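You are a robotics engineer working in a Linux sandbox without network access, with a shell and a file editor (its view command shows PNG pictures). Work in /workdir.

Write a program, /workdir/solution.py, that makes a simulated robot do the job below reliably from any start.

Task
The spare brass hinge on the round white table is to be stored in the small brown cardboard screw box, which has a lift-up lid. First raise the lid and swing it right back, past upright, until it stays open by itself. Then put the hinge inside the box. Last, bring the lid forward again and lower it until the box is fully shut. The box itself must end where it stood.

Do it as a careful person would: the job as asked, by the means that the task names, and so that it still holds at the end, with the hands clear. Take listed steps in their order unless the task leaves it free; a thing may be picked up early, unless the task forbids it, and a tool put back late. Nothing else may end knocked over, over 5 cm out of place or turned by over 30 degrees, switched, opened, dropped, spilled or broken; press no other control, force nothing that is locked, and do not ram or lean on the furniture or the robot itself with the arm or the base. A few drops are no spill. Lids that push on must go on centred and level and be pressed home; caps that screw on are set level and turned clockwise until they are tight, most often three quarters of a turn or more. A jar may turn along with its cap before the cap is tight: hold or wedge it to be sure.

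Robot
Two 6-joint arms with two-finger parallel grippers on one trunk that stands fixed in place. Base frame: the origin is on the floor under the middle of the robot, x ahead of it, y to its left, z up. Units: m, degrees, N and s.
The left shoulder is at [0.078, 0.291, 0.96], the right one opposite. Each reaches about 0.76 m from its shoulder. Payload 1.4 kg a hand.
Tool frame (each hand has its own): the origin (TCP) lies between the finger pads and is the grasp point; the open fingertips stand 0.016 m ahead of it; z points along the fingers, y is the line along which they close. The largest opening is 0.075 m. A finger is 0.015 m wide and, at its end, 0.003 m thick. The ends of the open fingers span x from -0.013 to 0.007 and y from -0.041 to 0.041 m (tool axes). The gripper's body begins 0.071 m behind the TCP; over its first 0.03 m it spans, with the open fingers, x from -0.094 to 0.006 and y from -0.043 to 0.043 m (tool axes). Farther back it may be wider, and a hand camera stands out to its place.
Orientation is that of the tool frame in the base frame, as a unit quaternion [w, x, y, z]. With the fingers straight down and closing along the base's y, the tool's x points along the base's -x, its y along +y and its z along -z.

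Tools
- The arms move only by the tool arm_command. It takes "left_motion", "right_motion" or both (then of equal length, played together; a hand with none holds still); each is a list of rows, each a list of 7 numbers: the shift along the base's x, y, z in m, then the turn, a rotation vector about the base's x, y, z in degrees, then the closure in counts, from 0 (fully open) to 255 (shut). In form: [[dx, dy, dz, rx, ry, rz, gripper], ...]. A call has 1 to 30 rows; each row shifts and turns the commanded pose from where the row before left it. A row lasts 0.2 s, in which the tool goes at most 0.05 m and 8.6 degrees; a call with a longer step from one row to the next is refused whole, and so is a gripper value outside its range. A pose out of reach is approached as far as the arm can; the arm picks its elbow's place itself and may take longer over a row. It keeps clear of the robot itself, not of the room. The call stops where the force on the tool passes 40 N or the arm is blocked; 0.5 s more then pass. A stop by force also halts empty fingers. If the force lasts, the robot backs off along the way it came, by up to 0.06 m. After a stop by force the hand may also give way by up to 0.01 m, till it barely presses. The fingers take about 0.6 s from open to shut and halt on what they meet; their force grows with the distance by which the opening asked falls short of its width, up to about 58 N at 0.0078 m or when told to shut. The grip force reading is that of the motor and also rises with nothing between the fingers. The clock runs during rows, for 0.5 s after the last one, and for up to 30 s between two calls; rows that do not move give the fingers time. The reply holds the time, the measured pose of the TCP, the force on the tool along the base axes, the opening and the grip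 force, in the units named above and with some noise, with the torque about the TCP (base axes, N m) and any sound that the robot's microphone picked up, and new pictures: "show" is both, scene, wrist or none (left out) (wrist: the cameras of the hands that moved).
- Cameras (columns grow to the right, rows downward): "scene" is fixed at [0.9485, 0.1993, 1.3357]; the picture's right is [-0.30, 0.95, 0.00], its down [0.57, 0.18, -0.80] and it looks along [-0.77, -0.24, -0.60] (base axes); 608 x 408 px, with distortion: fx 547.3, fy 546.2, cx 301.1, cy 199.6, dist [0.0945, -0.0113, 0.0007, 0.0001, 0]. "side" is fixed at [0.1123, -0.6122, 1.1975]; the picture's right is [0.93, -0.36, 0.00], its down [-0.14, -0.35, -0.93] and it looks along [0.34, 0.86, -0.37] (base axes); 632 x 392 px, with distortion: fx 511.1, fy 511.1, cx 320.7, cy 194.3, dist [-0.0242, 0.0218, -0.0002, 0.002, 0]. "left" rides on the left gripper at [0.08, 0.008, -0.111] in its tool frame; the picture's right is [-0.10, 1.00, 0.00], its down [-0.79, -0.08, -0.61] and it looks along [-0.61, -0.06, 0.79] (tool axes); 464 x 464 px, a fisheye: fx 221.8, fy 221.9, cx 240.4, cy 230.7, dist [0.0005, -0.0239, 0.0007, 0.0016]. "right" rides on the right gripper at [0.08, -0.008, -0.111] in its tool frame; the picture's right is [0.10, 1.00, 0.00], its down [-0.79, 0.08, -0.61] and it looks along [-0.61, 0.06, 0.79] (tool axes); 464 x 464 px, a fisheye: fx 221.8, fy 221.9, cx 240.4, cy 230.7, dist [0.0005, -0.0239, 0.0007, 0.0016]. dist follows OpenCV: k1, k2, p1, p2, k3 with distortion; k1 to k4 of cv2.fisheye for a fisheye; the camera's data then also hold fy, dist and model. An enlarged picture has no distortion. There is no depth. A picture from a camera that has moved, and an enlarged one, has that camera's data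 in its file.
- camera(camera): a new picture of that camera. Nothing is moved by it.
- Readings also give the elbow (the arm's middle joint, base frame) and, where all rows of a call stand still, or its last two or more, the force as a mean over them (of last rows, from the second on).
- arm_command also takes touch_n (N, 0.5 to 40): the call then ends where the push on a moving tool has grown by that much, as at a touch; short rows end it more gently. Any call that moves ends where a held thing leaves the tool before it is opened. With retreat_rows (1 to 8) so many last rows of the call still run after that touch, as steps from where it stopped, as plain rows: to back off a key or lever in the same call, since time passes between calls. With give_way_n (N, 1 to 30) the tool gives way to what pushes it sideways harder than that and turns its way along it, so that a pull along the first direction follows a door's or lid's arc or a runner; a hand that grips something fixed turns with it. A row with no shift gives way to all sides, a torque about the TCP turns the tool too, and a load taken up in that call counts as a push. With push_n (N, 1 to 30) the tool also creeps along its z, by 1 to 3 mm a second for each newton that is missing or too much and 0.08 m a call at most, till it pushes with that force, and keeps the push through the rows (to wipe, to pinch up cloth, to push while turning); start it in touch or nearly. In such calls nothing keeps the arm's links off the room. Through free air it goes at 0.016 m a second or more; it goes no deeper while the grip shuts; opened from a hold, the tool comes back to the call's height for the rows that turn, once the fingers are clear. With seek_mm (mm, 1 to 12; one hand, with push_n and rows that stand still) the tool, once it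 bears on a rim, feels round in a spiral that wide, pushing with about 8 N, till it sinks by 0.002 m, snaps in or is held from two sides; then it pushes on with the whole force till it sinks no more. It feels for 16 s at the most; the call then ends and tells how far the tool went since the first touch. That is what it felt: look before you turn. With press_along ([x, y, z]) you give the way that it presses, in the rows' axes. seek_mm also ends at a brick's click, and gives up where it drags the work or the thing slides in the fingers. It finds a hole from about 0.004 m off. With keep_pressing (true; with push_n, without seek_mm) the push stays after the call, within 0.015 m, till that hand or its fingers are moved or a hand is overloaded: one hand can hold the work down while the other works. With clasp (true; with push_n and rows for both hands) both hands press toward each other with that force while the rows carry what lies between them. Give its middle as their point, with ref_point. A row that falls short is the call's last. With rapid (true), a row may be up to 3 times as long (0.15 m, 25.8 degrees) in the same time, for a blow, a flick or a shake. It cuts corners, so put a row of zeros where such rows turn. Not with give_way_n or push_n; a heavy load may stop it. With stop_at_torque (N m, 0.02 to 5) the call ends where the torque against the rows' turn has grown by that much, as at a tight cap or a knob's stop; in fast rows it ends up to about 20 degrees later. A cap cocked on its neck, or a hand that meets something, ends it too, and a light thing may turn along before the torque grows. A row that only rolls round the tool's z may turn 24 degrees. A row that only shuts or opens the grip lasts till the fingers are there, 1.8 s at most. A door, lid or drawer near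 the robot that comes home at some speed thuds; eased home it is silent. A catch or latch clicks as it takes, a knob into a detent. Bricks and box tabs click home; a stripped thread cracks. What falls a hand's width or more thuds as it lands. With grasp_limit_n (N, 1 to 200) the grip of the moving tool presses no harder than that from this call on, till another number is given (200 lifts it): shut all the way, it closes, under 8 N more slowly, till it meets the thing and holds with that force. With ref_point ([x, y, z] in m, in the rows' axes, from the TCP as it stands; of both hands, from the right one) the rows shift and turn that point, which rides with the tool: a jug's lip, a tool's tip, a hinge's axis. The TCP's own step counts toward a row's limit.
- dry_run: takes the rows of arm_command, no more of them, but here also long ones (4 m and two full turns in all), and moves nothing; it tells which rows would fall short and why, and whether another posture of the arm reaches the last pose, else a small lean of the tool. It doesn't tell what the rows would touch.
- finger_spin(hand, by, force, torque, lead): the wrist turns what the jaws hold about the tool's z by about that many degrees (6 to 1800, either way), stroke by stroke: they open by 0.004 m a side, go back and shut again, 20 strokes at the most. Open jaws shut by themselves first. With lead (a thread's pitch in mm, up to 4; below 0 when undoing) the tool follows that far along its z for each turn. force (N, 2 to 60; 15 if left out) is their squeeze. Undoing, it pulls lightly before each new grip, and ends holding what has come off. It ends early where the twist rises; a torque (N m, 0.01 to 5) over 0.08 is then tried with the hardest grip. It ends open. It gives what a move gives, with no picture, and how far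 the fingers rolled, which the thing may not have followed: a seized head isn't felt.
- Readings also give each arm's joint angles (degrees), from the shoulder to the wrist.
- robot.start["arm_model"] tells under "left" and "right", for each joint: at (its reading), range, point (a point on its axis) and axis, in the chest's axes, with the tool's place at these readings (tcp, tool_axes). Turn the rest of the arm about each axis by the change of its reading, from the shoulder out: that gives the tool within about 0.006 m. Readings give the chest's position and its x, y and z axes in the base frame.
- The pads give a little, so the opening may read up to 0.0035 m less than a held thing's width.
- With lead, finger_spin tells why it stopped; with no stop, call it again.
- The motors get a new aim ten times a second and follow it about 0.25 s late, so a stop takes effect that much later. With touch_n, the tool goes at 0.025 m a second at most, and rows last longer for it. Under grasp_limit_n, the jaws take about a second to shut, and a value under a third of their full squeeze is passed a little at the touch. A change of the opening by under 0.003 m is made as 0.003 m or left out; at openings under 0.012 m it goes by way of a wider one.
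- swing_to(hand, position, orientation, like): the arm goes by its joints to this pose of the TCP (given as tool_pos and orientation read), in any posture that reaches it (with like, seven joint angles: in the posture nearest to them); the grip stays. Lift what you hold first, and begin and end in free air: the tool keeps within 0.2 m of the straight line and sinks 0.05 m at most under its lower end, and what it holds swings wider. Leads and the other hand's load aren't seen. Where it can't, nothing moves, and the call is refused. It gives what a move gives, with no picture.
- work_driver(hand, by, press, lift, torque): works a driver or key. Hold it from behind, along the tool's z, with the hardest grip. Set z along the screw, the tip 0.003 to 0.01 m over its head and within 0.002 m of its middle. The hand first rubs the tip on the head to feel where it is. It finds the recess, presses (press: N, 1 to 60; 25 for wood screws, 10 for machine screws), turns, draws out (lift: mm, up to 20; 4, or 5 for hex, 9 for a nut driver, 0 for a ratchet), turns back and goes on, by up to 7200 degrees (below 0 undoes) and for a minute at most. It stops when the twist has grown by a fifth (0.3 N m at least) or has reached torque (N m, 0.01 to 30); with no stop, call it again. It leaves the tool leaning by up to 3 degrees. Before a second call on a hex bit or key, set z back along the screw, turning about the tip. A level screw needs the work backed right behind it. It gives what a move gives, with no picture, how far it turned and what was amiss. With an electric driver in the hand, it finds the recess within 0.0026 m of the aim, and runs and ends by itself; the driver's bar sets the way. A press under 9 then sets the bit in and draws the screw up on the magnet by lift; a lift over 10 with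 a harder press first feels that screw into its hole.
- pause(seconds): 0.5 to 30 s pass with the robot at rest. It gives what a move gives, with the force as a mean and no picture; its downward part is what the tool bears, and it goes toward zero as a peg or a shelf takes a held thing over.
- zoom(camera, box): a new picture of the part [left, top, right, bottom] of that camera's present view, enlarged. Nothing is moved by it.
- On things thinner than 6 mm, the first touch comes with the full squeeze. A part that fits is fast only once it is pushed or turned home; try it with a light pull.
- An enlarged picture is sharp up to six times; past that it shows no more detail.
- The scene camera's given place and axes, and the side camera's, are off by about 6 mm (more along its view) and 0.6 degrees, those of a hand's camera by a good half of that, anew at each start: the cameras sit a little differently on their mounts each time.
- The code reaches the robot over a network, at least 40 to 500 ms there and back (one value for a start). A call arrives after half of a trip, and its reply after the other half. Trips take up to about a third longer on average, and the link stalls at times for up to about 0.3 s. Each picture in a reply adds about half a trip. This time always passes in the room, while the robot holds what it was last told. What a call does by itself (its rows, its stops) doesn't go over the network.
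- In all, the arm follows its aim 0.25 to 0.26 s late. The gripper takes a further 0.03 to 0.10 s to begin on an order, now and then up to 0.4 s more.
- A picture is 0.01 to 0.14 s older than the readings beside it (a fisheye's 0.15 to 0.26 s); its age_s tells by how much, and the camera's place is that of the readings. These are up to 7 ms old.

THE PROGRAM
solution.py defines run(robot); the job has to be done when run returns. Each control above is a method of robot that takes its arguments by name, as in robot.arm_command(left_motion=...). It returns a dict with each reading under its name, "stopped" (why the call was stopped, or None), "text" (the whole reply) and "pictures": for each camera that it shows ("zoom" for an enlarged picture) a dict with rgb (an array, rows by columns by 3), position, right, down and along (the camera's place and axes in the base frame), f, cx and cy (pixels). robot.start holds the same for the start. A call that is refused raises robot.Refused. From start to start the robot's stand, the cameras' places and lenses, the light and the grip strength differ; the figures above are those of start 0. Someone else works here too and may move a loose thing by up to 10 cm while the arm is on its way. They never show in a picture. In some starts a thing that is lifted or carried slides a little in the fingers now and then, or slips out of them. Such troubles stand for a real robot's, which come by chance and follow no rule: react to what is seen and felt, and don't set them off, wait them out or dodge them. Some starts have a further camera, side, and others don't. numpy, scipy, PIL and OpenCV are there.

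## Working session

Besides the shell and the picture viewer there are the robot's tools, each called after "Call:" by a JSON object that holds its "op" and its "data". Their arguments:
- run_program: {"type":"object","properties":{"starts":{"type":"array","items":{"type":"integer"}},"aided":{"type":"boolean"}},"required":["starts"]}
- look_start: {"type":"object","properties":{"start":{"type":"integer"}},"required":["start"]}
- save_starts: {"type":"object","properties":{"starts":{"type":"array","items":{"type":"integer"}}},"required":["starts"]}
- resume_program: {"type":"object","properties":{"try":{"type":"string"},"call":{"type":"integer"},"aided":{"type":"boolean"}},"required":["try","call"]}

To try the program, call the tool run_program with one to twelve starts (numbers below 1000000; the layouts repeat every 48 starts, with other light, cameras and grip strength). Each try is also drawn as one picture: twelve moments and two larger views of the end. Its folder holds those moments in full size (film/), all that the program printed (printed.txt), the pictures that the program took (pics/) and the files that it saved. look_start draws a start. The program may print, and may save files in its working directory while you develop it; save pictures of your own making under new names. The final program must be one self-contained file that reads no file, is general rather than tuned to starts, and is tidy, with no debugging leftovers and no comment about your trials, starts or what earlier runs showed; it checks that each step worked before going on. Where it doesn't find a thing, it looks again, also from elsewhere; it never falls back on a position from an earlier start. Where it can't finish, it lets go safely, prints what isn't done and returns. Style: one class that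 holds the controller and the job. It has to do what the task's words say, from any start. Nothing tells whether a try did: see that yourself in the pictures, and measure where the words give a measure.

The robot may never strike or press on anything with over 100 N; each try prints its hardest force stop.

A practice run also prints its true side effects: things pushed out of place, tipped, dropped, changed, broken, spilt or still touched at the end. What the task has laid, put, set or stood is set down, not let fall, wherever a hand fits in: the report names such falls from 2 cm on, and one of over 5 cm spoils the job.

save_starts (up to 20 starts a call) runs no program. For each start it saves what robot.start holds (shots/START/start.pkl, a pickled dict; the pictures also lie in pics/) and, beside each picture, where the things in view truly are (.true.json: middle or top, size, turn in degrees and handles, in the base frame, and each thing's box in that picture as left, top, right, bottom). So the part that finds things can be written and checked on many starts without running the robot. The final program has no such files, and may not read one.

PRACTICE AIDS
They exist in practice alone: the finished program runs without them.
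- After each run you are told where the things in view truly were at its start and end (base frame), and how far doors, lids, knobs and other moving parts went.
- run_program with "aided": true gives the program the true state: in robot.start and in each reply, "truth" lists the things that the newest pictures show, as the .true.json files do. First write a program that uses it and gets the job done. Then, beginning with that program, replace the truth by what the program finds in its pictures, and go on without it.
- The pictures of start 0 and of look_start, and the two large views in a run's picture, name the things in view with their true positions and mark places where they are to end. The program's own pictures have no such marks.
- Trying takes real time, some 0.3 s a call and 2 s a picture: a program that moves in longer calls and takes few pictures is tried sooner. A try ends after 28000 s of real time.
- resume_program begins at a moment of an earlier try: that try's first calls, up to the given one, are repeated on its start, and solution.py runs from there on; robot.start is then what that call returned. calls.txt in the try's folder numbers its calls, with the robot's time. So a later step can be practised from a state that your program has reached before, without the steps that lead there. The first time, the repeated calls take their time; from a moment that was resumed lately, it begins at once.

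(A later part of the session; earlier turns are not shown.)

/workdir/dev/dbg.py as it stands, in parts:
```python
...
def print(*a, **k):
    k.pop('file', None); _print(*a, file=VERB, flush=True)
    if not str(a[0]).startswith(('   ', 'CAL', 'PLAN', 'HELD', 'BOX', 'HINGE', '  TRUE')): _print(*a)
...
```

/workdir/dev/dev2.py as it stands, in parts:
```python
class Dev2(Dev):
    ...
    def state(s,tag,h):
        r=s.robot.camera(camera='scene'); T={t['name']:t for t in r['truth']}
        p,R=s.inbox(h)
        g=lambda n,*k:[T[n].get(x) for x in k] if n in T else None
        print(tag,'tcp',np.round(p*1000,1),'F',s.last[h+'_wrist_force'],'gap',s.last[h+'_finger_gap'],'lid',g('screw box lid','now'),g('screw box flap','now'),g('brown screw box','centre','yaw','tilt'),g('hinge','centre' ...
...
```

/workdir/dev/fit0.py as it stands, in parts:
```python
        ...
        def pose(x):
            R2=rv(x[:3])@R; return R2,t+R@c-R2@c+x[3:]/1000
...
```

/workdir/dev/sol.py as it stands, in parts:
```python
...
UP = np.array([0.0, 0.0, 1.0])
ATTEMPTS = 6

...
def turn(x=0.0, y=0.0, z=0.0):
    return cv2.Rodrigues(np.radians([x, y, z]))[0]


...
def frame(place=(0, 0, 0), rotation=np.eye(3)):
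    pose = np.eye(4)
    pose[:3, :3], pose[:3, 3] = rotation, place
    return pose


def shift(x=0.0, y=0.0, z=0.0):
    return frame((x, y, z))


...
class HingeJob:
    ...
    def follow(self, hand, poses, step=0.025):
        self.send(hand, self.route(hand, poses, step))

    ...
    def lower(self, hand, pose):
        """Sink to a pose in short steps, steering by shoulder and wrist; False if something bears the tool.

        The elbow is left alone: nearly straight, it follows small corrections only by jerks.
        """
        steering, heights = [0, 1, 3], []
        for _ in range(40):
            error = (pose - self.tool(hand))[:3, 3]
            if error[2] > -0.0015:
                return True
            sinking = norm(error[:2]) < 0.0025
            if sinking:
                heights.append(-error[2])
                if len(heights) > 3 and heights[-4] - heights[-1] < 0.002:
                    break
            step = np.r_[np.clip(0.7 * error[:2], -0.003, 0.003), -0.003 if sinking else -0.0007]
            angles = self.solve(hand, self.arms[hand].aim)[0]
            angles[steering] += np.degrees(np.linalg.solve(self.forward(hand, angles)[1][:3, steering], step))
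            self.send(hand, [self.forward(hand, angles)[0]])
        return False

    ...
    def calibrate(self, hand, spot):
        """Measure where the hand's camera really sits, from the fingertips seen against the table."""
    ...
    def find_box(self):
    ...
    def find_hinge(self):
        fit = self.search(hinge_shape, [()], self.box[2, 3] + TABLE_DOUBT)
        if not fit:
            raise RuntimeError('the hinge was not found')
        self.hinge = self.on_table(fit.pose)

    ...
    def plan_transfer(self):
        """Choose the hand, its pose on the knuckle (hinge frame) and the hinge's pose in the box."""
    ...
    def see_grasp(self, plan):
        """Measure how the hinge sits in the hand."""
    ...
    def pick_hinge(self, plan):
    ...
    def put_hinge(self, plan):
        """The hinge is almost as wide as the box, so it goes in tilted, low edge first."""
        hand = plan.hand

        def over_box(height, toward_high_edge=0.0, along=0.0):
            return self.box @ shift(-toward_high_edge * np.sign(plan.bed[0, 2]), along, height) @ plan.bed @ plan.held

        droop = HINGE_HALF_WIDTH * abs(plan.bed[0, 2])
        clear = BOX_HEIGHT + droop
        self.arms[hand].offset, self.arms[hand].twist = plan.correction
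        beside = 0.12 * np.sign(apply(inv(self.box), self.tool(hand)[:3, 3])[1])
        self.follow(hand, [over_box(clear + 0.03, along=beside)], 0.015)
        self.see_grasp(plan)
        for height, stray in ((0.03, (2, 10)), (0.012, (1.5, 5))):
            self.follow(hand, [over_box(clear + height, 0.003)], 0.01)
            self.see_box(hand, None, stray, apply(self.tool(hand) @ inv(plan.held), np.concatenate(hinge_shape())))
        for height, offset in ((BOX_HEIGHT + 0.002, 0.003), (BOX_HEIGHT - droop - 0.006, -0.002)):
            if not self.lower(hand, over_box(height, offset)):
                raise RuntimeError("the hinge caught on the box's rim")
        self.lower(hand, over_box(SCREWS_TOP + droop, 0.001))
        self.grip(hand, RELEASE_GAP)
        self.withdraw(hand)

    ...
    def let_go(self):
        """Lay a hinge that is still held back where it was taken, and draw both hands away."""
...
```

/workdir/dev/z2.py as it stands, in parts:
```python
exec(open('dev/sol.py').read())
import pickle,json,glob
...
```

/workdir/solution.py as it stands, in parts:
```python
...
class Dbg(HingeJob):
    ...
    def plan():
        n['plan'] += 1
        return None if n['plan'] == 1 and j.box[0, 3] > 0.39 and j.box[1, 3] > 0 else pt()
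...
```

```bash
cd /workdir; cat runs/031_start12/verbose.txt | cut -c1-250 | sed -n '22,400p' | grep -v "fit#.*share 0.[0-4]" | sed 's/ lag \[[^]]*\]//'
```

```text
   corr left [ 0.3 -0.3  0.4] [-0.4  0.1 -1.5] tot [ 17.4  -9.6 -14.7] [1.6 1.8 0.3]
LID 148.1
  TRUE  lid [147.9] [0.4] box [[0.459, 0.069, 0.745], 121.0, 0] hinge [[0.52, -0.076, 0.723], 90.0, 0]
   go l t=46 [-18.6 345.7 287.2] err [-0.4 -0.3  0.5] [0.1 0.5 0.3] Fz -2.8 gap 0.075
  TRUE let go lid [147.9] [0.4] box [[0.459, 0.069, 0.745], 121.0, 0] hinge [[0.52, -0.076, 0.723], 90.0, 0]
   fit#6 hinge n=153 share 0.86 purity 0.86 []
HINGE [0.531, -0.098, 0.713] yaw -0.1
   dry 1 ['every row is in reach']
   go r t=52 [-128.9 -156.3  149.4] err [-1.6  1.2 -0.8] [ 0.4 -0.  -0.1] Fz -0.4 gap 0.075
CAL right [ 1.7  0.2 -1.1]
   go r t=57 [ -14.9 -171.2   79.4] err [-1.9  0.1 -1.8] [-0.1  0.3  0.3] Fz 1.7 gap 0.0043
   FAIL draw_hinge_near the hinge no longer lay where it had been seen
Setback: the hinge no longer lay where it had been seen.
   go r t=61 [ -47.9 -167.   122.7] err [-1.5  0.1 -2.5] [-0. -0.  0.] Fz -1.2 gap 0.0043
   go r t=63 [ -49.4 -166.9  160. ] err [-1.3  0.3 -1.1] [-0.1  0.   0.1] Fz -3.4 gap 0.0043
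   go r t=67 [-372.5 -258.6  287.2] err [-1.  -0.7  0.2] [-0.6 -0.1 -0. ] Fz -0.5 gap 0.0043
  TRUE let go lid [147.9] [0.4] box [[0.459, 0.069, 0.745], 121.0, 0] hinge [[0.502, -0.159, 0.723], 108.0, 0]
   fit#9 hinge n=137 share 0.85 purity 0.85 []
HINGE [0.518, -0.18, 0.713] yaw 18.4
   dry 1 ['every row is in reach']
PLAN ('right', '[ 2.1  0.  18.6] [  0. -10.   0.]', array([-11.8, -11.8,  89.4]), 31)
CAL right [ 1.7  0.2 -1.1]
   go r t=75 [ -4.8   2.1 138. ] err [-1.  -1.6  0.2] [-0.1 -0.1 -0.2] Fz -0.3 gap 0.0043
   fit#10 box n=127 share 0.88 purity 0.93 [149.1]
   corr right [  4.2 -22.8  -9.1] [-1.6 -0.1  3. ] tot [ 15.1 -17.6  -9.1] [-1.3 -0.9  3. ]
   BRASS False
   keep#11
   go r t=82 [ -76.7 -234.7  118.6] err [-3.2  0.6  1.4] [-0.1  0.3  0.1] Fz 0.2 gap 0.0283
   fit#12 hinge n=158 share 0.88 purity 0.88 []
   corr right [-2.9 -2.2 -2.3] [ 1.1 -1.4 -0. ] tot [ 13.8 -20.9 -11.4] [ 0.4 -1.6  3. ]
   go r t=86 [ -74.8 -245.    68.6] err [-0.7  0.6 -0. ] [ 0.1  0.1 -0.1] Fz -1.0 gap 0.0283
   fit#13 hinge n=207 share 0.91 purity 0.91 []
   corr right [ 1.1 -0.2  2.3] [ 0.2  0.9 -0. ] tot [ 14.8 -20.6  -9.1] [ 0.1 -0.7  3. ]
   go r t=89 [ -76.8 -244.3   38.6] err [-2.6  0.4 -1.7] [0.  0.2 0. ] Fz 1.8 gap 0.0283
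   fit#14 hinge n=195 share 0.86 purity 0.95 []
   corr right [ 0.7 -0.2  0.7] [ 0.3  1.  -0. ] tot [ 15.5 -20.4  -8.3] [-0.2  0.3  3. ]
   low -1.0,-0,23 -0.9,-0,19 -1.9,0,15 1.5,-1,14 0.6,-0,10 0.3,-1,7 1.2,-0,6 1.2,-1,5 1.3,-1,5 Fz 3.9
   go r t=104 [ -78.1 -243.7   58.6] err [-4.   0.7 -6.1] [0.  1.1 0.1] Fz -2.7 gap 0.0057
   fit#15 hinge n=191 share 0.84 purity 0.97 []
HELD [ 5.   0.2 18.9] [-0.3 -8.2 -0.2] 0.0057
  TRUE picked lid [147.9] [0.4] box [[0.459, 0.069, 0.745], 121.0, 0] hinge [[0.497, -0.163, 0.756], 109.0, 0]
   go r t=109 [  -5.1 -115.   106.1] err [-4.2 -1.1 -5.8] [ 0.2  0.8 -0.2] Fz -1.4 gap 0.0057
   fit#16 hinge n=154 share 0.69 purity 0.95 []
HELD [ 2.1 -0.5 20.4] [ 3.3 -8.4  0.1] 0.0057
   go r t=114 [ -1.8   2.1 107.7] err [-4.7  0.3 -3.4] [0.2 0.6 0.2] Fz -0.7 gap 0.0057
   fit#17 box n=119 share 0.67 purity 0.96 [149.]
   corr right [ 1.2 -0.2 -0.9] [0.3 0.4 0.2] tot [ 16.2 -17.2 -10. ] [-1.2 -0.4  3.2]
   go r t=116 [-1.8  2.1 89.7] err [-5.5 -0.7 -5.6] [0.2 1.  0. ] Fz 0.6 gap 0.0057
   fit#18 box n=119 share 0.64 purity 0.97 [148.8]
   corr right [ 0.1 -0.3 -0. ] [ 0.1  0.1 -0.2] tot [ 16.4 -17.4 -10. ] [-1.2 -0.2  3.1]
   low -2.0,-1,11 -2.3,-1,6 1.7,0,4 0.4,0,1 Fz -0.5
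   FAIL put_hinge the hinge caught on the box's rim
Setback: the hinge caught on the box's rim.
   go r t=124 [ -1.5   2.2 110. ] err [-3.1 -2.  -5.6] [-0.4  0.9 -0. ] Fz -2.5 gap 0.0057
   go r t=130 [ -73.1 -242.5   36.2] err [-4.2 -0.9 -3.2] [-0.1  0.4 -0. ] Fz 0.7 gap 0.0057
   low -1.9,-2,16 -1.5,-1,12 -0.5,-1,9 0.0,0,7 1.7,-0,5 1.4,-0,3 1.5,-0,3 1.8,-0,1 Fz 1.5
   go r t=142 [ -80.3 -240.1   70.6] err [-3.7 -0.4 -3.1] [-0.   0.6 -0. ] Fz -1.5 gap 0.0127
   go r t=144 [ -84.  -240.4  160. ] err [-1.   0.  -1.8] [ 0.   0.1 -0. ] Fz -1.8 gap 0.0127
   go r t=148 [-372.5 -258.6  287.2] err [-0.2  0.5  1.5] [-0.2 -0.3  0.2] Fz 2.6 gap 0.0127
  TRUE let go lid [148.0] [0.4] box [[0.458, 0.068, 0.745], 121.0, 0] hinge [[0.505, -0.161, 0.723], 109.0, 0]
   fit#20 hinge n=140 share 0.85 purity 0.85 []
HINGE [0.522, -0.182, 0.713] yaw 18.8
   dry 1 ['every row is in reach']
PLAN ('right', '[ 0.  0. 18.] [0. 0. 0.]', array([-11.8, -11.8,  89.4]), 11)
CAL right [ 1.7  0.2 -1.1]
   go r t=156 [ -4.7   0.  137.4] err [0.4 1.8 0.4] [ 0.4 -0.1 -0.1] Fz 0.3 gap 0.0127
   fit#22 box n=136 share 0.92 purity 0.96 [149.9]
   corr right [-0.5 -0.1  0.7] [-0.4 -0.5 -0.3] tot [ 16.1 -17.8  -9.3] [-1.3 -0.8  2.8]
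   BRASS False
   keep#23
   go r t=163 [ -76.6 -237.5  118. ] err [-0.4 -1.5  1.1] [ 0.  -0.  -0.1] Fz -1.9 gap 0.0277
   fit#24 hinge n=147 share 0.82 purity 0.82 []
   corr right [-1.9 -3.7  1.5] [ 1.8 -0.9  0. ] tot [ 16.3 -22.   -7.8] [ 0.6 -0.8  2.8]
   go r t=167 [ -74.5 -249.1   68. ] err [-1.6 -0.8 -1.1] [-0.2  0.   0. ] Fz 1.3 gap 0.0277
   fit#25 hinge n=173 share 0.76 purity 0.82 []
   corr right [ 0.9 -0.5  1.5] [ 0.4  0.7 -0. ] tot [ 17.3 -21.9  -6.4] [0.6 0.1 2.8]
   go r t=170 [ -75.8 -248.7   38. ] err [-3.7  0.9 -4.6] [0.3 0.8 0.1] Fz -0.4 gap 0.0277
   fit#26 hinge n=179 share 0.78 purity 0.95 []
   corr right [-0.1  0.1 -1.1] [-0.2 -0.2 -0. ] tot [ 17.1 -21.9  -7.4] [ 0.5 -0.2  2.8]
   low -2.1,-0,19 0.2,-1,15 2.0,-0,15 0.2,-0,14 1.7,-0,12 0.8,0,6 0.6,-0,6 0.4,-0,5 0.7,-0,5 Fz 3.7
   go r t=184 [ -77.3 -247.3   58. ] err [-1.3 -0.8 -4.4] [ 0.   0.3 -0.2] Fz -2.7 gap 0.0057
   fit#27 hinge n=194 share 0.82 purity 0.99 []
HELD [ 1.2  0.8 19.3] [-2.2  1.4 -0.4] 0.0057
  TRUE picked lid [148.0] [0.4] box [[0.458, 0.068, 0.745], 121.0, 0] hinge [[0.505, -0.162, 0.758], 109.0, 0]
   go r t=189 [  -5.8 -118.8  106.3] err [-26.3 -44.1 -22. ] [  7.3   4.8 -35.1] Fz -0.7 gap 0.0
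   FAIL put_hinge the right arm stopped: stopped in row 10 (right hand): the held thing left the tool; the commanded pose is now the measured one
Setback: the right arm stopped: stopped in row 10 (right hand): the held thing left the tool; the commanded pose is now the measured one.
   go r t=194 [ -42.6 -160.1  138.5] err [ 0.1  0.1 -1.7] [0.  0.3 0.2] Fz -2.2 gap 0.013
   go r t=195 [ -42.5 -160.   160. ] err [ 1.  -0.1 -1.1] [-0.2 -0.2  0.1] Fz -0.8 gap 0.013
   go r t=199 [-372.5 -258.6  287.2] err [0.9 2.4 2.2] [-0.1  0.  -0.1] Fz 3.3 gap 0.013
  TRUE let go lid [148.0] [0.4] box [[0.458, 0.068, 0.745], 121.0, 0] hinge [[0.5, -0.098, 0.723], 163.0, 0]
   go r t=204 [ -4.7   0.  137.4] err [ 3.2 -1.3  2.6] [ 0.1 -0.6  0. ] Fz -1.5 gap 0.013
   fit#28 box n=135 share 0.94 purity 0.99 [149.8]
   corr right [0.3 0.1 0.1] [0.  0.2 0. ] tot [ 16.3 -17.5  -9.2] [-1.4 -0.7  2.8]
   BRASS False
   keep#29
   go r t=207 [ -1.2  -1.1 160. ] err [ 0.9 -0.3 -1.1] [-0.   0.3 -0. ] Fz -0.6 gap 0.013
   go r t=212 [-372.5 -258.6  287.2] err [-1.7  0.8  1.8] [-0.4  0.3  0. ] Fz -2.1 gap 0.013
   fit#31 hinge n=166 share 0.93 purity 0.93 []
HINGE [0.522, -0.111, 0.713] yaw 72.7
   dry 1 ['every row is in reach']
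PLAN ('right', '[ 2.1  0.  18.6] [  0. -10.   0.]', array([-11.8, -11.8,  89.4]), 22)
CAL right [ 1.7  0.2 -1.1]
   go r t=220 [ -4.8   2.1 138. ] err [-0.3 -2.6  2.1] [ 0.1 -0.2  0. ] Fz -0.7 gap 0.013
   fit#33 box n=157 share 0.96 purity 0.96 [149.4]
   corr right [ 0.1 -0.2 -0.3] [-0.  -0.4 -0.2] tot [ 16.5 -17.6  -9.5] [-1.2 -1.1  2.6]
   BRASS False
   keep#34
   go r t=224 [ -39.2 -174.6  118.6] err [-0.2 -1.5 -0.3] [-0.3  0.1  0.2] Fz -0.5 gap 0.028
   fit#35 hinge n=165 share 0.89 purity 0.89 []
   corr right [-1.5 -6.4 -0.8] [ 3.1 -0.7  0. ] tot [ 18.4 -23.8 -10.3] [ 1.8 -0.2  2.6]
   go r t=227 [ -34.2 -183.1   68.6] err [-2.6  1.9 -1.8] [0.2 0.6 0.2] Fz 0.5 gap 0.028
   fit#36 hinge n=225 share 0.98 purity 0.98 []
   corr right [ 0.6 -0.2  0.6] [ 0.2  0.5 -0. ] tot [ 19.  -23.7  -9.7] [1.7 0.3 2.6]
   go r t=230 [ -35.8 -182.5   38.6] err [0.2 0.4 0.2] [ 0.   0.4 -0.1] Fz 1.0 gap 0.028
   fit#37 hinge n=191 share 0.84 purity 0.91 []
   corr right [0.4 0.7 0.6] [-1.   0.6  0. ] tot [ 19.  -22.9  -9.1] [0.6 0.4 2.6]
   low 1.1,1,24 -0.5,1,20 -0.8,1,14 -1.1,-0,13 -0.1,-0,6 -0.1,-0,6 -0.2,0,6 -0.1,-0,6 Fz 3.1
   go r t=244 [ -36.6 -182.8   58.6] err [-5.7  0.3 -8.5] [-0.1  1.7 -0.1] Fz -2.2 gap 0.0057
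   fit#38 hinge n=192 share 0.84 purity 0.96 []
HELD [ 3.9  0.  19.3] [-0.3 -7.6 -0.2] 0.0057
  TRUE picked lid [148.0] [0.4] box [[0.458, 0.068, 0.745], 121.0, 0] hinge [[0.493, -0.099, 0.754], 163.0, 1]
   go r t=248 [  -5.  -116.1  106.5] err [-2.3  1.6 -4.5] [0.  0.8 0.1] Fz -0.9 gap 0.0057
   fit#39 hinge n=159 share 0.69 purity 0.96 []
HELD [ 2.9 -0.3 20.2] [ 3.  -7.7  0.1] 0.0057
   go r t=252 [ -1.9   2.9 107.5] err [-2.  -1.5 -3. ] [0.  0.5 0.3] Fz -1.5 gap 0.0057
   fit#40 box n=117 share 0.66 purity 0.96 [148.9]
   corr right [ 1.5  0.2 -0.5] [0.3 0.8 0.3] tot [ 17.7 -16.7 -10. ] [-1.3 -0.2  2.9]
   go r t=255 [-1.9  2.9 89.5] err [ -4.3  -2.  -10.5] [-0.2  1.3  0.1] Fz -0.6 gap 0.0057
   fit#41 box n=117 share 0.62 purity 0.96 [148.9]
   corr right [-0.  -0.1 -1.1] [0.  0.5 0.1] tot [ 17.7 -16.7 -11.1] [-1.5  0.2  2.9]
   low -0.1,0,9 0.5,0,8 0.0,0,8 2.0,1,8 Fz 0.4
   FAIL put_hinge the hinge caught on the box's rim
Setback: the hinge caught on the box's rim.
   go r t=263 [ -0.    4.2 110. ] err [-4.2 -1.4 -8.6] [-0.5  1.2  0.1] Fz -2.5 gap 0.0057
   go r t=267 [ -33.9 -177.2   36.1] err [-1.5  0.2 -2.5] [0.1 0.1 0. ] Fz 1.1 gap 0.0057
   low -3.0,0,12 -1.1,-0,10 1.7,1,6 0.4,0,5 0.3,0,4 0.7,-0,3 1.0,0,3 Fz 2.7
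   go r t=279 [ -37.2 -181.2   71. ] err [ 3.7  0.7 -0.5] [-0.2 -0.4 -0.2] Fz -1.4 gap 0.0127
   go r t=281 [ -33.5 -180.5  160. ] err [2.  1.3 0.4] [ 0.  -0.4  0.3] Fz -1.0 gap 0.0127
   go r t=284 [-372.5 -258.6  287.2] err [0.9 2.1 0.1] [-0.4 -0.1  0.2] Fz 2.3 gap 0.0127
  TRUE let go lid [148.0] [0.4] box [[0.458, 0.068, 0.745], 121.0, 0] hinge [[0.5, -0.096, 0.723], 162.0, 0]
   fit#43 hinge n=170 share 0.96 purity 0.96 []
HINGE [0.522, -0.11, 0.713] yaw 72.3
   dry 1 ['every row is in reach']
PLAN ('right', '[ 2.1  0.  18.6] [  0. -10.   0.]', array([-11.8, -11.8,  89.4]), 24)
CAL right [ 1.7  0.2 -1.1]
   go r t=293 [ -4.8   2.1 138. ] err [ 0.9  1.2 -0.3] [-0.2 -0.2  0.1] Fz -1.0 gap 0.0127
   fit#44 box n=160 share 0.96 purity 0.96 [149.1]
   corr right [-1.   0.2  1.3] [-0.5 -0.9 -0.2] tot [ 16.8 -17.   -9.8] [-1.5 -0.8  2.7]
   BRASS False
   keep#45
   go r t=297 [ -38.4 -173.6  118.6] err [ 2.4 -1.8  3.2] [-0.1 -0.2  0.1] Fz 0.5 gap 0.0279
   fit#46 hinge n=154 share 0.85 purity 0.85 []
   corr right [-2.7 -5.8 -0.7] [ 2.8 -1.3  0. ] tot [ 17.4 -23.5 -10.5] [ 1.5 -0.5  2.7]
   go r t=300 [ -33.1 -182.2   68.6] err [2.7 0.3 3.4] [ 0.2 -0.5  0.3] Fz 0.6 gap 0.0279
   fit#47 hinge n=214 share 0.96 purity 0.96 []
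   corr right [ 0.6 -0.7  0.9] [0.5 0.5 0. ] tot [ 18.2 -23.7  -9.6] [1.7 0.1 2.7]
   go r t=303 [ -34.7 -180.7   38.6] err [ 1.7  0.2 -0.5] [ 0.3 -0.3  0.3] Fz 1.4 gap 0.0279
   fit#48 hinge n=197 share 0.86 purity 0.93 []
   corr right [0.3 0.8 0.5] [-1.1  0.4  0. ] tot [ 18.1 -22.9  -9.1] [ 0.5 -0.1  2.7]
   low 0.1,1,23 -1.3,1,20 -1.2,0,15 -0.7,1,14 -1.2,0,7 -1.1,0,6 0.2,-0,6 1.9,-0,6 Fz 1.5
   go r t=317 [ -36.1 -181.4   58.6] err [-2.2  0.9 -6.1] [-0.2  1.   0.2] Fz 0.0 gap 0.0
   FAIL pick_hinge the right arm stopped: stopped in row 6 (right hand): the held thing left the tool; the commanded pose is now the measured one
Setback: the right arm stopped: stopped in row 6 (right hand): the held thing left the tool; the commanded pose is now the measured one.
   go r t=322 [ -44.5 -186.5  106.9] err [-1.4  1.2 -1.3] [-0.   0.4 -0.2] Fz -1.7 gap 0.013
   go r t=324 [ -45.9 -185.3  160. ] err [-2.5 -0.4  0.6] [ 0.1 -0.1  0. ] Fz -0.8 gap 0.013
   go r t=328 [-372.5 -258.6  287.2] err [-2.1  0.7  0.9] [-0.  -0.2 -0.1] Fz 1.0 gap 0.013
  TRUE let go lid [148.0] [0.4] box [[0.458, 0.068, 0.745], 121.0, 0] hinge [[0.494, -0.098, 0.723], 162.0, 0]
   go r t=333 [ -4.8   2.1 138. ] err [-2.3 -1.4  1. ] [ 0.2  0.2 -0.1] Fz -0.6 gap 0.013
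   fit#49 box n=157 share 0.95 purity 0.96 [149.6]
   corr right [ 1.3  5.6 -0.6] [-2.   0.1  0. ] tot [ 16.4 -17.5  -9.7] [-1.3 -1.   2.7]
   BRASS False
   keep#50
   go r t=336 [ -5.9   6.3 160. ] err [-0.9 -1.  -0.6] [-0.1  0.3  0. ] Fz -0.9 gap 0.013
   go r t=340 [-372.5 -258.6  287.2] err [-0.8  0.5  1.9] [-0.1 -0.2 -0. ] Fz -2.5 gap 0.013
   fit#52 hinge n=172 share 0.96 purity 0.96 []
HINGE [0.516, -0.111, 0.713] yaw 71.8
   dry 1 ['every row is in reach']
PLAN ('right', '[ 2.1  0.  18.6] [  0. -10.   0.]', array([-11.8, -11.8,  89.4]), 24)
CAL right [ 1.7  0.2 -1.1]
   go r t=349 [ -4.8   2.1 138. ] err [-0.5 -0.9  1.6] [-0.   0.  -0.1] Fz -0.8 gap 0.013
   fit#54 box n=158 share 0.95 purity 0.96 [149.2]
   corr right [0.2 0.  0.2] [ 0.  -0.  -0.1] tot [ 16.6 -17.4  -9.5] [-1.3 -1.   2.6]
   BRASS False
   keep#55
   go r t=353 [ -44.2 -171.8  118.6] err [0.2 2.5 0.2] [ 0.1 -0.1 -0.3] Fz -1.6 gap 0.028
   fit#56 hinge n=158 share 0.86 purity 0.86 []
   corr right [-0.1 -5.8  0.5] [ 2.8 -0.   0. ] tot [ 19.5 -22.4  -9. ] [1.2 0.4 2.6]
   go r t=356 [ -38.3 -179.8   68.6] err [-3.2  2.3 -3.7] [0.1 0.6 0.1] Fz 0.2 gap 0.028
   fit#57 hinge n=222 share 0.96 purity 0.97 []
   corr right [-0.1 -0.4 -1. ] [ 0.4 -0.1  0. ] tot [ 19.6 -22.9 -10. ] [1.6 0.4 2.6]
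   go r t=359 [ -39.9 -179.2   38.6] err [-2.6  0.1 -0.7] [0.3 0.5 0.1] Fz 0.7 gap 0.028
   fit#58 hinge n=201 share 0.87 purity 0.96 []
   corr right [0.3 0.5 1. ] [-0.7  0.5 -0. ] tot [ 19.6 -22.3  -9. ] [0.7 0.5 2.6]
   low -0.2,1,19 -1.0,-0,18 -1.1,-0,17 -1.2,-0,13 1.4,0,10 1.9,1,7 1.4,-0,6 1.2,-0,5 1.5,0,5 Fz 4.0
   go r t=374 [ -40.6 -180.1   58.6] err [-5.1 -0.4 -5.7] [-0.  1.  0.] Fz -2.7 gap 0.0057
   fit#59 hinge n=194 share 0.85 purity 0.97 []
HELD [ 4.4  0.2 18.8] [-0.4 -8.3  0.1] 0.0057
  TRUE picked lid [148.0] [0.4] box [[0.458, 0.068, 0.745], 121.0, 0] hinge [[0.489, -0.1, 0.757], 162.0, 1]
   go r t=378 [  -5.  -115.6  106. ] err [-3.8 -0.1 -7.7] [ 0.   1.2 -0.1] Fz -2.9 gap 0.0057
   fit#60 hinge n=150 share 0.65 purity 0.90 []
HELD [ 3.7  0.6 18.7] [-0.  -8.2 -0. ] 0.0057
   go r t=383 [ -2.5   3.7 105.7] err [-1.  -4.5  0.9] [ 0.3  0.3 -0.1] Fz 0.8 gap 0.0
   FAIL put_hinge the right arm stopped: stopped in row 12 (right hand): the held thing left the tool; the commanded pose is now the measured one
Setback: the right arm stopped: stopped in row 12 (right hand): the held thing left the tool; the commanded pose is now the measured one.
   go r t=388 [-17.2  -8.8 159.2] err [-0.9 -1.  -2.5] [-0.2  0.6 -0.2] Fz -2.0 gap 0.013
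   go r t=393 [-372.5 -258.6  287.2] err [-1.6  0.5  0.4] [-0.1  0.1  0.2] Fz -1.5 gap 0.013
  TRUE let go lid [148.4] [0.5] box [[0.459, 0.07, 0.745], 121.0, 0] hinge [[0.455, 0.068, 0.733], -149.0, 25]
Not done: putting the hinge into the box, shutting the lid, leaving the box where it stood
```

```bash
cd /workdir; cat runs/031_start17/verbose.txt | cut -c1-250 | sed 's/ lag \[[^]]*\]//' | awk 'NR<16 || /HELD|low|TRUE|FAIL|PLAN|BRASS/'; grep -B12 -A3 "left the tool" runs/021_start6/verbose.txt | cut -c1-200 | sed 's/ lag \[[^]]*\]//' | head -40
```

```text
   go l t=5 [272.2 344.2 999.9] err [-0.2  3.4 -2.5] [0.3 0.5 0.2] Fz -1.6 gap 0.0749
   fit#0 box n=83 share 0.55 purity 0.89 [-20.1]
   fit#1 box n=181 share 1.00 purity 1.00 [0.3]
   fit#2 box n=31 share 0.20 purity 0.78 [0.]
BOX [0.393, -0.208, 0.717] yaw -14.9 0.2771043841803769
   dry 1 ['every row is in reach']
STROKE right (70, 68) 18
   go r t=11 [ -49.9 -186.7  150. ] err [-1.4 -0.4 -0.1] [-0.1  0.2  0. ] Fz 1.6 gap 0.0749
CAL right [-0.4 -2.2 -3.5]
   go r t=17 [  48.7 -114.9  109. ] err [-0.2 -0.8 -1.6] [ 0.  -0.3 -0.1] Fz 1.8 gap 0.0749
   fit#3 box n=93 share 0.58 purity 0.64 [2.]
   FAIL swing_lid the box was not seen where it was expected
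Setback: the box was not seen where it was expected.
   go r t=22 [  43.7 -167.2  126.2] err [1.4 0.2 0.3] [ 0.1 -0.1 -0.2] Fz 1.9 gap 0.0749
   go r t=23 [  45.1 -167.   160. ] err [ 0.8 -0.4 -0.3] [-0.1 -0.3  0.1] Fz -2.2 gap 0.0749
  TRUE let go lid [-0.0] [4.0] box [[0.375, -0.205, 0.745], 75.0, 0] hinge [[0.314, -0.351, 0.723], 45.0, 0]
  TRUE  lid [148.1] [0.1] box [[0.372, -0.203, 0.745], 73.0, 0] hinge [[0.314, -0.351, 0.723], 45.0, 0]
  TRUE let go lid [148.1] [0.1] box [[0.372, -0.203, 0.745], 73.0, 0] hinge [[0.314, -0.351, 0.723], 45.0, 0]
PLAN ('right', '[ 0.  0. 18.] [  0.   0. 180.]', array([ 11.8, -11.8, -89.4]), 40)
   BRASS False
   low -1.5,-0,22 -1.3,-0,19 -2.4,-0,16 -0.2,-0,12 0.4,-0,9 1.2,-0,7 1.7,-0,6 1.7,-0,6 1.8,-0,6 Fz 10.1
HELD [-2.7 -0.7 18.5] [ -1.   -1.3 179.9] 0.0058
  TRUE picked lid [148.1] [0.1] box [[0.372, -0.203, 0.745], 73.0, 0] hinge [[0.311, -0.349, 0.761], 45.0, 1]
HELD [-1.3  2.  17.5] [ -2.7   2.2 179.6] 0.0058
   low -1.4,-2,13 -0.8,-1,10 -1.0,-2,6 2.2,2,5 -0.9,-0,2 -1.5,-1,-1 Fz 0.4
   FAIL put_hinge the hinge caught on the box's rim
   low -1.2,-0,14 -1.5,1,11 -1.7,0,9 1.9,0,6 0.0,0,3 0.0,0,1 Fz 0.5
  TRUE let go lid [148.1] [0.1] box [[0.372, -0.203, 0.745], 73.0, 0] hinge [[0.315, -0.349, 0.723], 46.0, 0]
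PLAN ('right', '[ 0.  0. 18.] [0. 0. 0.]', array([-11.8, -11.8,  89.4]), 44)
   BRASS False
   low -0.7,0,20 -1.5,-0,18 -0.9,-0,14 -1.6,-0,11 0.2,-0,7 0.2,0,7 -0.1,-0,6 -0.0,0,6 Fz 9.0
   FAIL pick_hinge the right arm stopped: stopped in row 5 (right hand): the held thing left the tool; the commanded pose is now the measured one
  TRUE let go lid [148.1] [0.1] box [[0.372, -0.203, 0.745], 73.0, 0] hinge [[0.315, -0.347, 0.723], 44.0, 0]
   BRASS False
PLAN ('right', '[ 0.  0. 18.] [  0.   0. 180.]', array([ 11.8, -11.8, -89.4]), 45)
   BRASS False
   low -0.8,-0,22 -1.9,-0,18 0.3,-1,15 -0.2,-0,13 -0.0,-0,9 0.4,0,7 0.6,0,6 0.6,-0,6 0.6,-0,6 Fz 11.3
HELD [-1.5 -0.9 18.7] [ -1.4  -1.2 179.7] 0.0058
  TRUE picked lid [148.1] [0.1] box [[0.372, -0.203, 0.745], 73.0, 0] hinge [[0.315, -0.345, 0.762], 45.0, 1]
HELD [-0.3  2.  17.9] [ -3.1   1.9 179.7] 0.0058
   low -1.4,-1,11 -0.8,-0,8 -0.4,-0,5 -0.2,0,2 1.2,1,-0 Fz -0.1
   low 4.5,1,15 3.0,1,15 0.9,1,15 -0.4,-1,11 -1.4,-1,8 -1.7,-2,5 -0.8,-0,3 -0.6,-0,-0 Fz 0.6
   low -1.1,0,16 -0.7,1,14 -0.4,2,11 0.0,-2,7 -0.0,-0,4 0.3,-0,1 Fz 0.6
  TRUE put lid [148.5] [0.4] box [[0.372, -0.203, 0.745], 73.0, 0] hinge [[0.359, -0.2, 0.735], 163.0, 0]
   BRASS True
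  TRUE let go lid [148.5] [0.4] box [[0.372, -0.203, 0.745], 73.0, 0] hinge [[0.359, -0.2, 0.735], 163.0, 0]
  TRUE  lid [-0.0] [1.4] box [[0.372, -0.205, 0.745], 74.0, 0] hinge [[0.359, -0.202, 0.735], 164.0, 0]
  TRUE let go lid [-0.0] [1.4] box [[0.372, -0.205, 0.745], 74.0, 0] hinge [[0.359, -0.202, 0.735], 164.0, 0]
CAL right [-0.5 -2.1  4.4]
   go r t=79 [ -15.6 -174.4  118. ] err [-0.7 -0.2  0. ] [0.  0.3 0.1] Fz -1.4 gap 0.0284
   fit#12 hinge n=181 share 0.98 purity 0.98 []
   corr right [1.6 1.4 2.9] [-0.7  0.7  0. ] tot [0.7 2.  2.9] [-1.   0.3  0. ]
   go r t=84 [ -25.7 -179.7   68. ] err [-0.8  0.1 -1.9] [-0.1  0.2  0.1] Fz 1.0 gap 0.0284
   fit#13 hinge n=205 share 0.91 purity 0.99 []
   corr right [ 0.8 -0.1 -0.3] [ 0.1  0.7 -0. ] tot [1.4 2.3 2.6] [-1.2  0.9  0. ]
   go r t=87 [ -27.4 -180.8   38. ] err [-1.4  0.6 -1.9] [-0.1  0.1  0.1] Fz 0.9 gap 0.0284
   fit#14 hinge n=188 share 0.83 purity 0.98 []
   corr right [-0.3 -0.2 -0.5] [ 0.3 -0.6  0. ] tot [1.1 2.  2.2] [-0.7  0.6  0. ]
   low -1.8,0,21 0.6,-1,17 -0.9,-0,15 -2.5,0,11 1.7,-0,10 2.9,-0,9 -0.2,0,7 -0.0,-0,7 0.1,0,6 0.2,-0,6 Fz 4.7
   go r t=105 [ -28.1 -180.4   58. ] err [-0.4  0.1 -4.3] [ 0.3 -0.2  0.3] Fz 0.3 gap 0.0
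   FAIL pick_hinge the right arm stopped: stopped in row 5 (right hand): the held thing left the tool; the commanded pose is now the measured one
Setback: the right arm stopped: stopped in row 5 (right hand): the held thing left the tool; the commanded pose is now the measured one.
   go r t=113 [ -28.8 -180.8  108.8] err [-0.5 -0.5  0.1] [ 0.1  0.4 -0. ] Fz -1.4 gap 0.013
   go r t=114 [ -29.3 -181.3  160. ] err [-0.3  0.4  0.2] [-0. -0.  0.] Fz -1.9 gap 0.013
  TRUE let go lid [143.7] [0.5] box [[0.359, 0.017, 0.745], 121.0, 0] hinge [[0.416, -0.129, 0.723], 90.0, 0]
```

View /workdir/runs/031_start12/film.png

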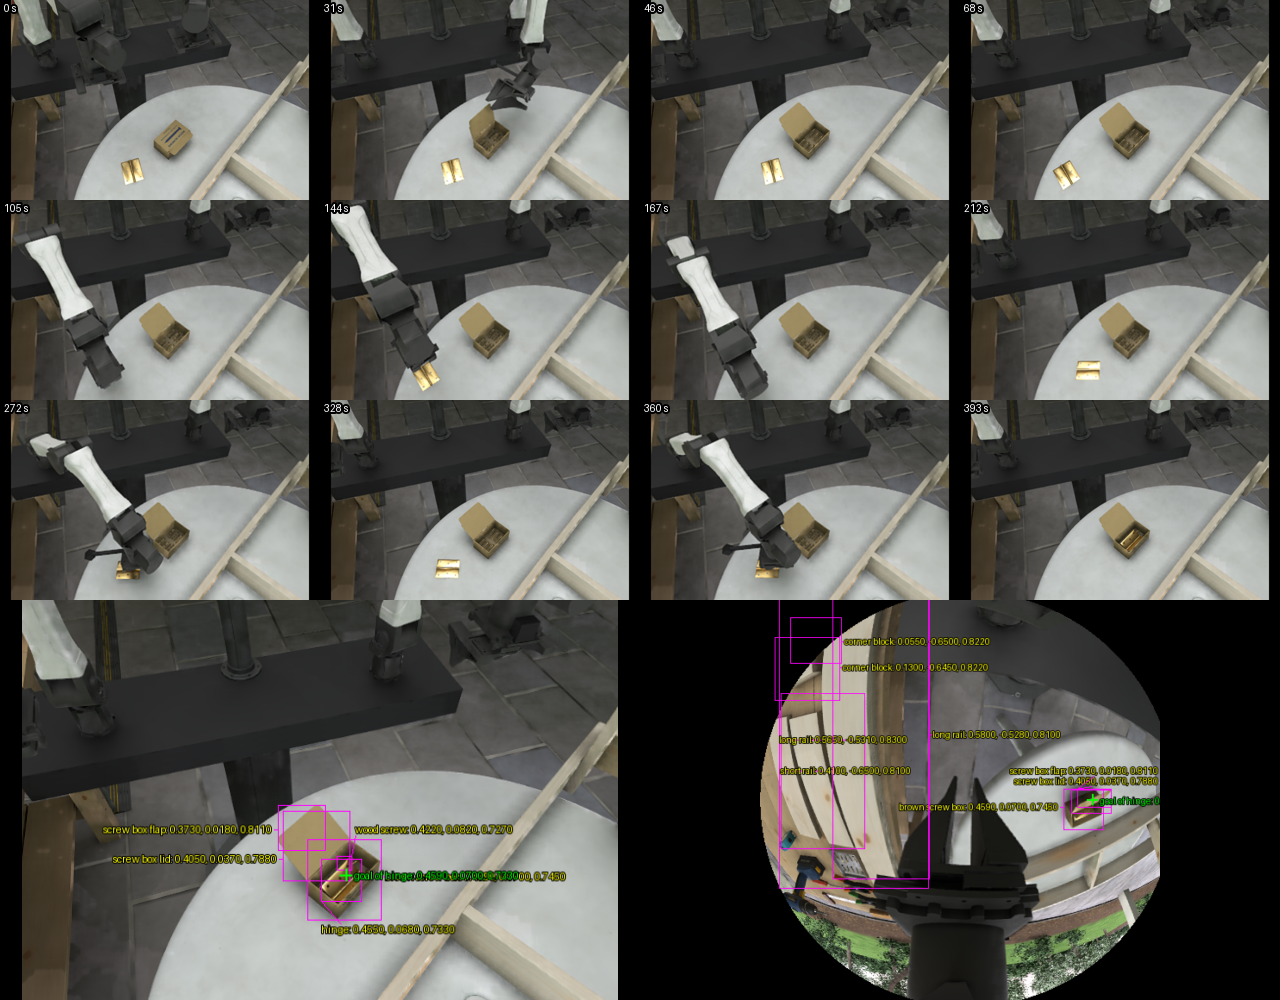

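```bash
cd /workdir; python - <<'E'
s=open('dev/sol.py').read()
def rep(a,b):
    global s
    assert s.count(a)==1,(s.count(a),a)
    s=s.replace(a,b)
rep("ATTEMPTS = 6","ATTEMPTS = 12")
rep("""        steering, heights = [0, 1, 3], []
        for _ in range(40):
""","""        steering, heights = [0, 1, 3], []
        patience = round(12 * norm((pose[:3, 3] - self.arms[hand].points[1])[:2]))  # steps that friction may hold
        for _ in range(50):
""")
rep("if len(heights) > 3 and heights[-4] - heights[-1] < 0.002:","if len(heights) > patience and heights[-1 - patience] - heights[-1] < 0.002:")
rep("((0.03, (2, 10)), (0.012, (1.5, 5)))","((0.032, (2, 10)), (0.018, (1.5, 5)))")
open('dev/sol.py','w').write(s)
E
cat > dev/m22.py <<'E'
def MAIN(j):
    j.let_go(); j.find_box(); res = []
    for k in range(6):
        try:
            j.find_hinge(); plan = j.plan_transfer(); h = plan.hand
            j.calibrate(h, j.hinge[:3, 3])
            j.pick_hinge(plan); a = plan.held[2, 3]
            for _ in range(2):
                j.follow(h, [shift(z=0.09) @ j.hinge @ frame(rotation=turn(x=15, z=30)) @ plan.grasp, shift(z=0.05) @ j.hinge @ plan.grasp], 0.015)
            j.see_grasp(plan)
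            res.append('%.1f>%.1f' % (a * 1000, plan.held[2, 3] * 1000))
        except RuntimeError as e:
            res.append('SLIP@%s' % j.state['time_s'] if 'left the tool' in str(e) else str(e)[:25])
        j.let_go()
    print('RES', res)
E
cat dev/sol.py dev/dbg.py dev/m22.py > solution.py
```

```text
(no output)
```

Call:
{"op": "run_program", "data": {"starts": [12,17,2,3,5,10], "aided": true}}

```text
start 12: the program ran to its end; ended at 329 s after 278 calls; force stops 0; side effects: none; picture: runs/032_start12/film.png
truly, at the start (base frame, m): screw box lid middle [0.458, 0.069, 0.771], turned to -0.0 degrees (shut 0.0, open 150.0); hinge middle [0.52, -0.076, 0.723], turned 90.0 degrees; brown screw box middle [0.46, 0.07, 0.745], turned 120.0 degrees; screw box flap middle [0.496, 0.091, 0.77], turned to 4.0 degrees (shut 90.0, open 0.0)
truly, at the end (base frame, m): screw box lid middle [0.458, 0.069, 0.771], turned to -0.0 degrees (shut 0.0, open 150.0); hinge middle [0.498, -0.075, 0.723], turned 107.0 degrees; brown screw box middle [0.46, 0.07, 0.745], turned 120.0 degrees; corner block middle [0.13, -0.645, 0.822], turned 98.0 degrees; long rail middle [0.565, -0.531, 0.83], turned 180.0 degrees; short rail middle [0.41, -0.65, 0.81], turned -179.0 degrees; long rail middle [0.58, -0.528, 0.81], turned -180.0 degrees; screw box flap middle [0.496, 0.091, 0.77], turned to 4.0 degrees (shut 90.0, open 0.0); corner block middle [0.055, -0.65, 0.822], turned 85.0 degrees
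truly, parts that move: screw box lid turns from 0 (shut) to 150 (open) degrees: -0 at the start, -0 to -0 on the way, -0 at the end; screw box flap turns from 90 (shut) to 0 (open) degrees: 4 at the start, 4 to 4 on the way, 4 at the end
RES ['20.2>20.5', 'SLIP@112.4', '17.7>20.3', 'SLIP@222.3', 'SLIP@266.6', 'SLIP@318.2']

start 17: the program ran to its end; ended at 381 s after 304 calls; force stops 0; side effects: none; picture: runs/032_start17/film.png
truly, at the start (base frame, m): screw box lid middle [0.372, -0.204, 0.771], turned to -0.0 degrees (shut 0.0, open 150.0); hinge middle [0.314, -0.351, 0.723], turned 45.0 degrees; brown screw box middle [0.375, -0.205, 0.745], turned 75.0 degrees; screw box flap middle [0.415, -0.216, 0.77], turned to 4.0 degrees (shut 90.0, open 0.0)
truly, at the end (base frame, m): screw box lid middle [0.372, -0.204, 0.771], turned to -0.0 degrees (shut 0.0, open 150.0); hinge middle [0.321, -0.343, 0.723], turned 49.0 degrees; brown screw box middle [0.375, -0.205, 0.745], turned 75.0 degrees; screw box flap middle [0.415, -0.216, 0.77], turned to 4.0 degrees (shut 90.0, open 0.0)
truly, parts that move: screw box lid turns from 0 (shut) to 150 (open) degrees: -0 at the start, -0 to -0 on the way, -0 at the end; screw box flap turns from 90 (shut) to 0 (open) degrees: 4 at the start, 4 to 4 on the way, 4 at the end
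RES ['18.5>18.5', '19.2>19.3', '18.0>19.6', '19.5>19.5', '18.5>19.4', '17.9>18.5']

start 2: the program ran to its end; ended at 304 s after 269 calls; force stops 0; side effects: none; picture: runs/032_start2/film.png
truly, at the start (base frame, m): screw box lid middle [0.358, 0.019, 0.771], turned to -0.0 degrees (shut 0.0, open 150.0); hinge middle [0.42, -0.126, 0.723], turned 90.0 degrees; brown screw box middle [0.36, 0.02, 0.745], turned 120.0 degrees; screw box flap middle [0.396, 0.041, 0.77], turned to 4.0 degrees (shut 90.0, open 0.0)
truly, at the end (base frame, m): screw box lid middle [0.358, 0.019, 0.771], turned to -0.0 degrees (shut 0.0, open 150.0); hinge middle [0.326, -0.149, 0.723], turned 138.0 degrees; brown screw box middle [0.36, 0.02, 0.745], turned 120.0 degrees; long rail middle [0.465, -0.581, 0.83], turned 180.0 degrees; long rail middle [0.48, -0.578, 0.81], turned -180.0 degrees; screw box flap middle [0.396, 0.041, 0.77], turned to 4.0 degrees (shut 90.0, open 0.0); short rail middle [0.31, -0.7, 0.81], turned -179.0 degrees
truly, parts that move: screw box lid turns from 0 (shut) to 150 (open) degrees: -0 at the start, -0 to -0 on the way, -0 at the end; screw box flap turns from 90 (shut) to 0 (open) degrees: 4 at the start, 4 to 4 on the way, 4 at the end
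RES ['19.1>18.7', '19.9>19.6', 'the hinge no longer lay w', '19.6>19.9', 'SLIP@239.1', '19.2>20.0']

start 3: the program ran to its end; ended at 413 s after 269 calls; force stops 0; side effects: none; picture: runs/032_start3/film.png
truly, at the start (base frame, m): screw box lid middle [0.408, 0.069, 0.771], turned to -0.0 degrees (shut 0.0, open 150.0); hinge middle [0.47, -0.076, 0.723], turned 90.0 degrees; brown screw box middle [0.41, 0.07, 0.745], turned 120.0 degrees; screw box flap middle [0.446, 0.091, 0.77], turned to 4.0 degrees (shut 90.0, open 0.0)
truly, at the end (base frame, m): screw box lid middle [0.408, 0.069, 0.771], turned to -0.0 degrees (shut 0.0, open 150.0); hinge middle [0.502, 0.007, 0.723], turned 80.0 degrees; brown screw box middle [0.41, 0.07, 0.745], turned 120.0 degrees; screw box flap middle [0.446, 0.091, 0.77], turned to 4.0 degrees (shut 90.0, open 0.0); mud kitchen frame middle [0.726, 0.271, 0.72], turned 121.0 degrees; long rail middle [0.515, -0.531, 0.83], turned 180.0 degrees; long rail middle [0.53, -0.528, 0.81], turned -180.0 degrees; short rail middle [0.36, -0.65, 0.81], turned -179.0 degrees; corner block middle [0.08, -0.645, 0.822], turned 98.0 degrees; round garden table middle [0.665, 0.194, 0.36], turned 90.0 degrees
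truly, parts that move: screw box lid turns from 0 (shut) to 150 (open) degrees: -0 at the start, -0 to -0 on the way, -0 at the end; screw box flap turns from 90 (shut) to 0 (open) degrees: 4 at the start, 4 to 4 on the way, 4 at the end
  try: super().follow(hand, poses, step)
         ~~~~~~~~~~~~~~^^^^^^^^^^^^^^^^^^^
  File "solution.py", line 436, in follow
    self.send(hand, self.route(hand, poses, step))
    ~~~~~~~~~^^^^^^^^^^^^^^^^^^^^^^^^^^^^^^^^^^^^^
  File "solution.py", line 411, in send
    raise RuntimeError(f"the {hand} arm stopped: {self.state['stopped'] or 'out of reach'}")
RuntimeError: the left arm stopped: stopped in row 5 (left hand): the held thing left the tool; the commanded pose is now the measured one

start 5: the program ran to its end; ended at 321 s after 286 calls; force stops 0; side effects: none; picture: runs/032_start5/film.png
truly, at the start (base frame, m): screw box lid middle [0.372, -0.204, 0.771], turned to -0.0 degrees (shut 0.0, open 150.0); hinge middle [0.314, -0.351, 0.723], turned 45.0 degrees; brown screw box middle [0.375, -0.205, 0.745], turned 75.0 degrees; screw box flap middle [0.415, -0.216, 0.77], turned to 4.0 degrees (shut 90.0, open 0.0); long rail middle [0.024, -0.704, 0.83], turned 135.0 degrees; long rail middle [0.037, -0.713, 0.81], turned 135.0 degrees
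truly, at the end (base frame, m): screw box lid middle [0.372, -0.204, 0.771], turned to -0.0 degrees (shut 0.0, open 150.0); hinge middle [0.363, -0.325, 0.723], turned 34.0 degrees; brown screw box middle [0.375, -0.205, 0.745], turned 75.0 degrees; screw box flap middle [0.415, -0.216, 0.77], turned to 4.0 degrees (shut 90.0, open 0.0)
truly, parts that move: screw box lid turns from 0 (shut) to 150 (open) degrees: -0 at the start, -0 to -0 on the way, -0 at the end; screw box flap turns from 90 (shut) to 0 (open) degrees: 4 at the start, 4 to 4 on the way, 4 at the end
RES ['the hinge no longer lay w', 'SLIP@72.5', '18.1>19.1', '18.3>18.6', '19.1>19.4', '18.3>19.6']

start 10: the program ran to its end; ended at 363 s after 311 calls; force stops 0; side effects: none; picture: runs/032_start10/film.png
truly, at the start (base frame, m): screw box lid middle [0.358, 0.019, 0.771], turned to -0.0 degrees (shut 0.0, open 150.0); hinge middle [0.42, -0.126, 0.723], turned 90.0 degrees; brown screw box middle [0.36, 0.02, 0.745], turned 120.0 degrees; screw box flap middle [0.396, 0.041, 0.77], turned to 4.0 degrees (shut 90.0, open 0.0); mud kitchen frame middle [0.676, 0.221, 0.72], turned 121.0 degrees
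truly, at the end (base frame, m): screw box lid middle [0.358, 0.019, 0.771], turned to -0.0 degrees (shut 0.0, open 150.0); hinge middle [0.429, -0.114, 0.723], turned 92.0 degrees; brown screw box middle [0.36, 0.02, 0.745], turned 120.0 degrees; long rail middle [0.465, -0.581, 0.83], turned 180.0 degrees; long rail middle [0.48, -0.578, 0.81], turned -180.0 degrees; short rail middle [0.31, -0.7, 0.81], turned -179.0 degrees; screw box flap middle [0.396, 0.041, 0.77], turned to 4.0 degrees (shut 90.0, open 0.0)
truly, parts that move: screw box lid turns from 0 (shut) to 150 (open) degrees: -0 at the start, -0 to -0 on the way, -0 at the end; screw box flap turns from 90 (shut) to 0 (open) degrees: 4 at the start, 4 to 4 on the way, 4 at the end
RES ['19.0>18.8', '20.3>20.0', '18.6>20.6', '19.6>19.6', '18.7>18.7', '19.5>20.0']
```

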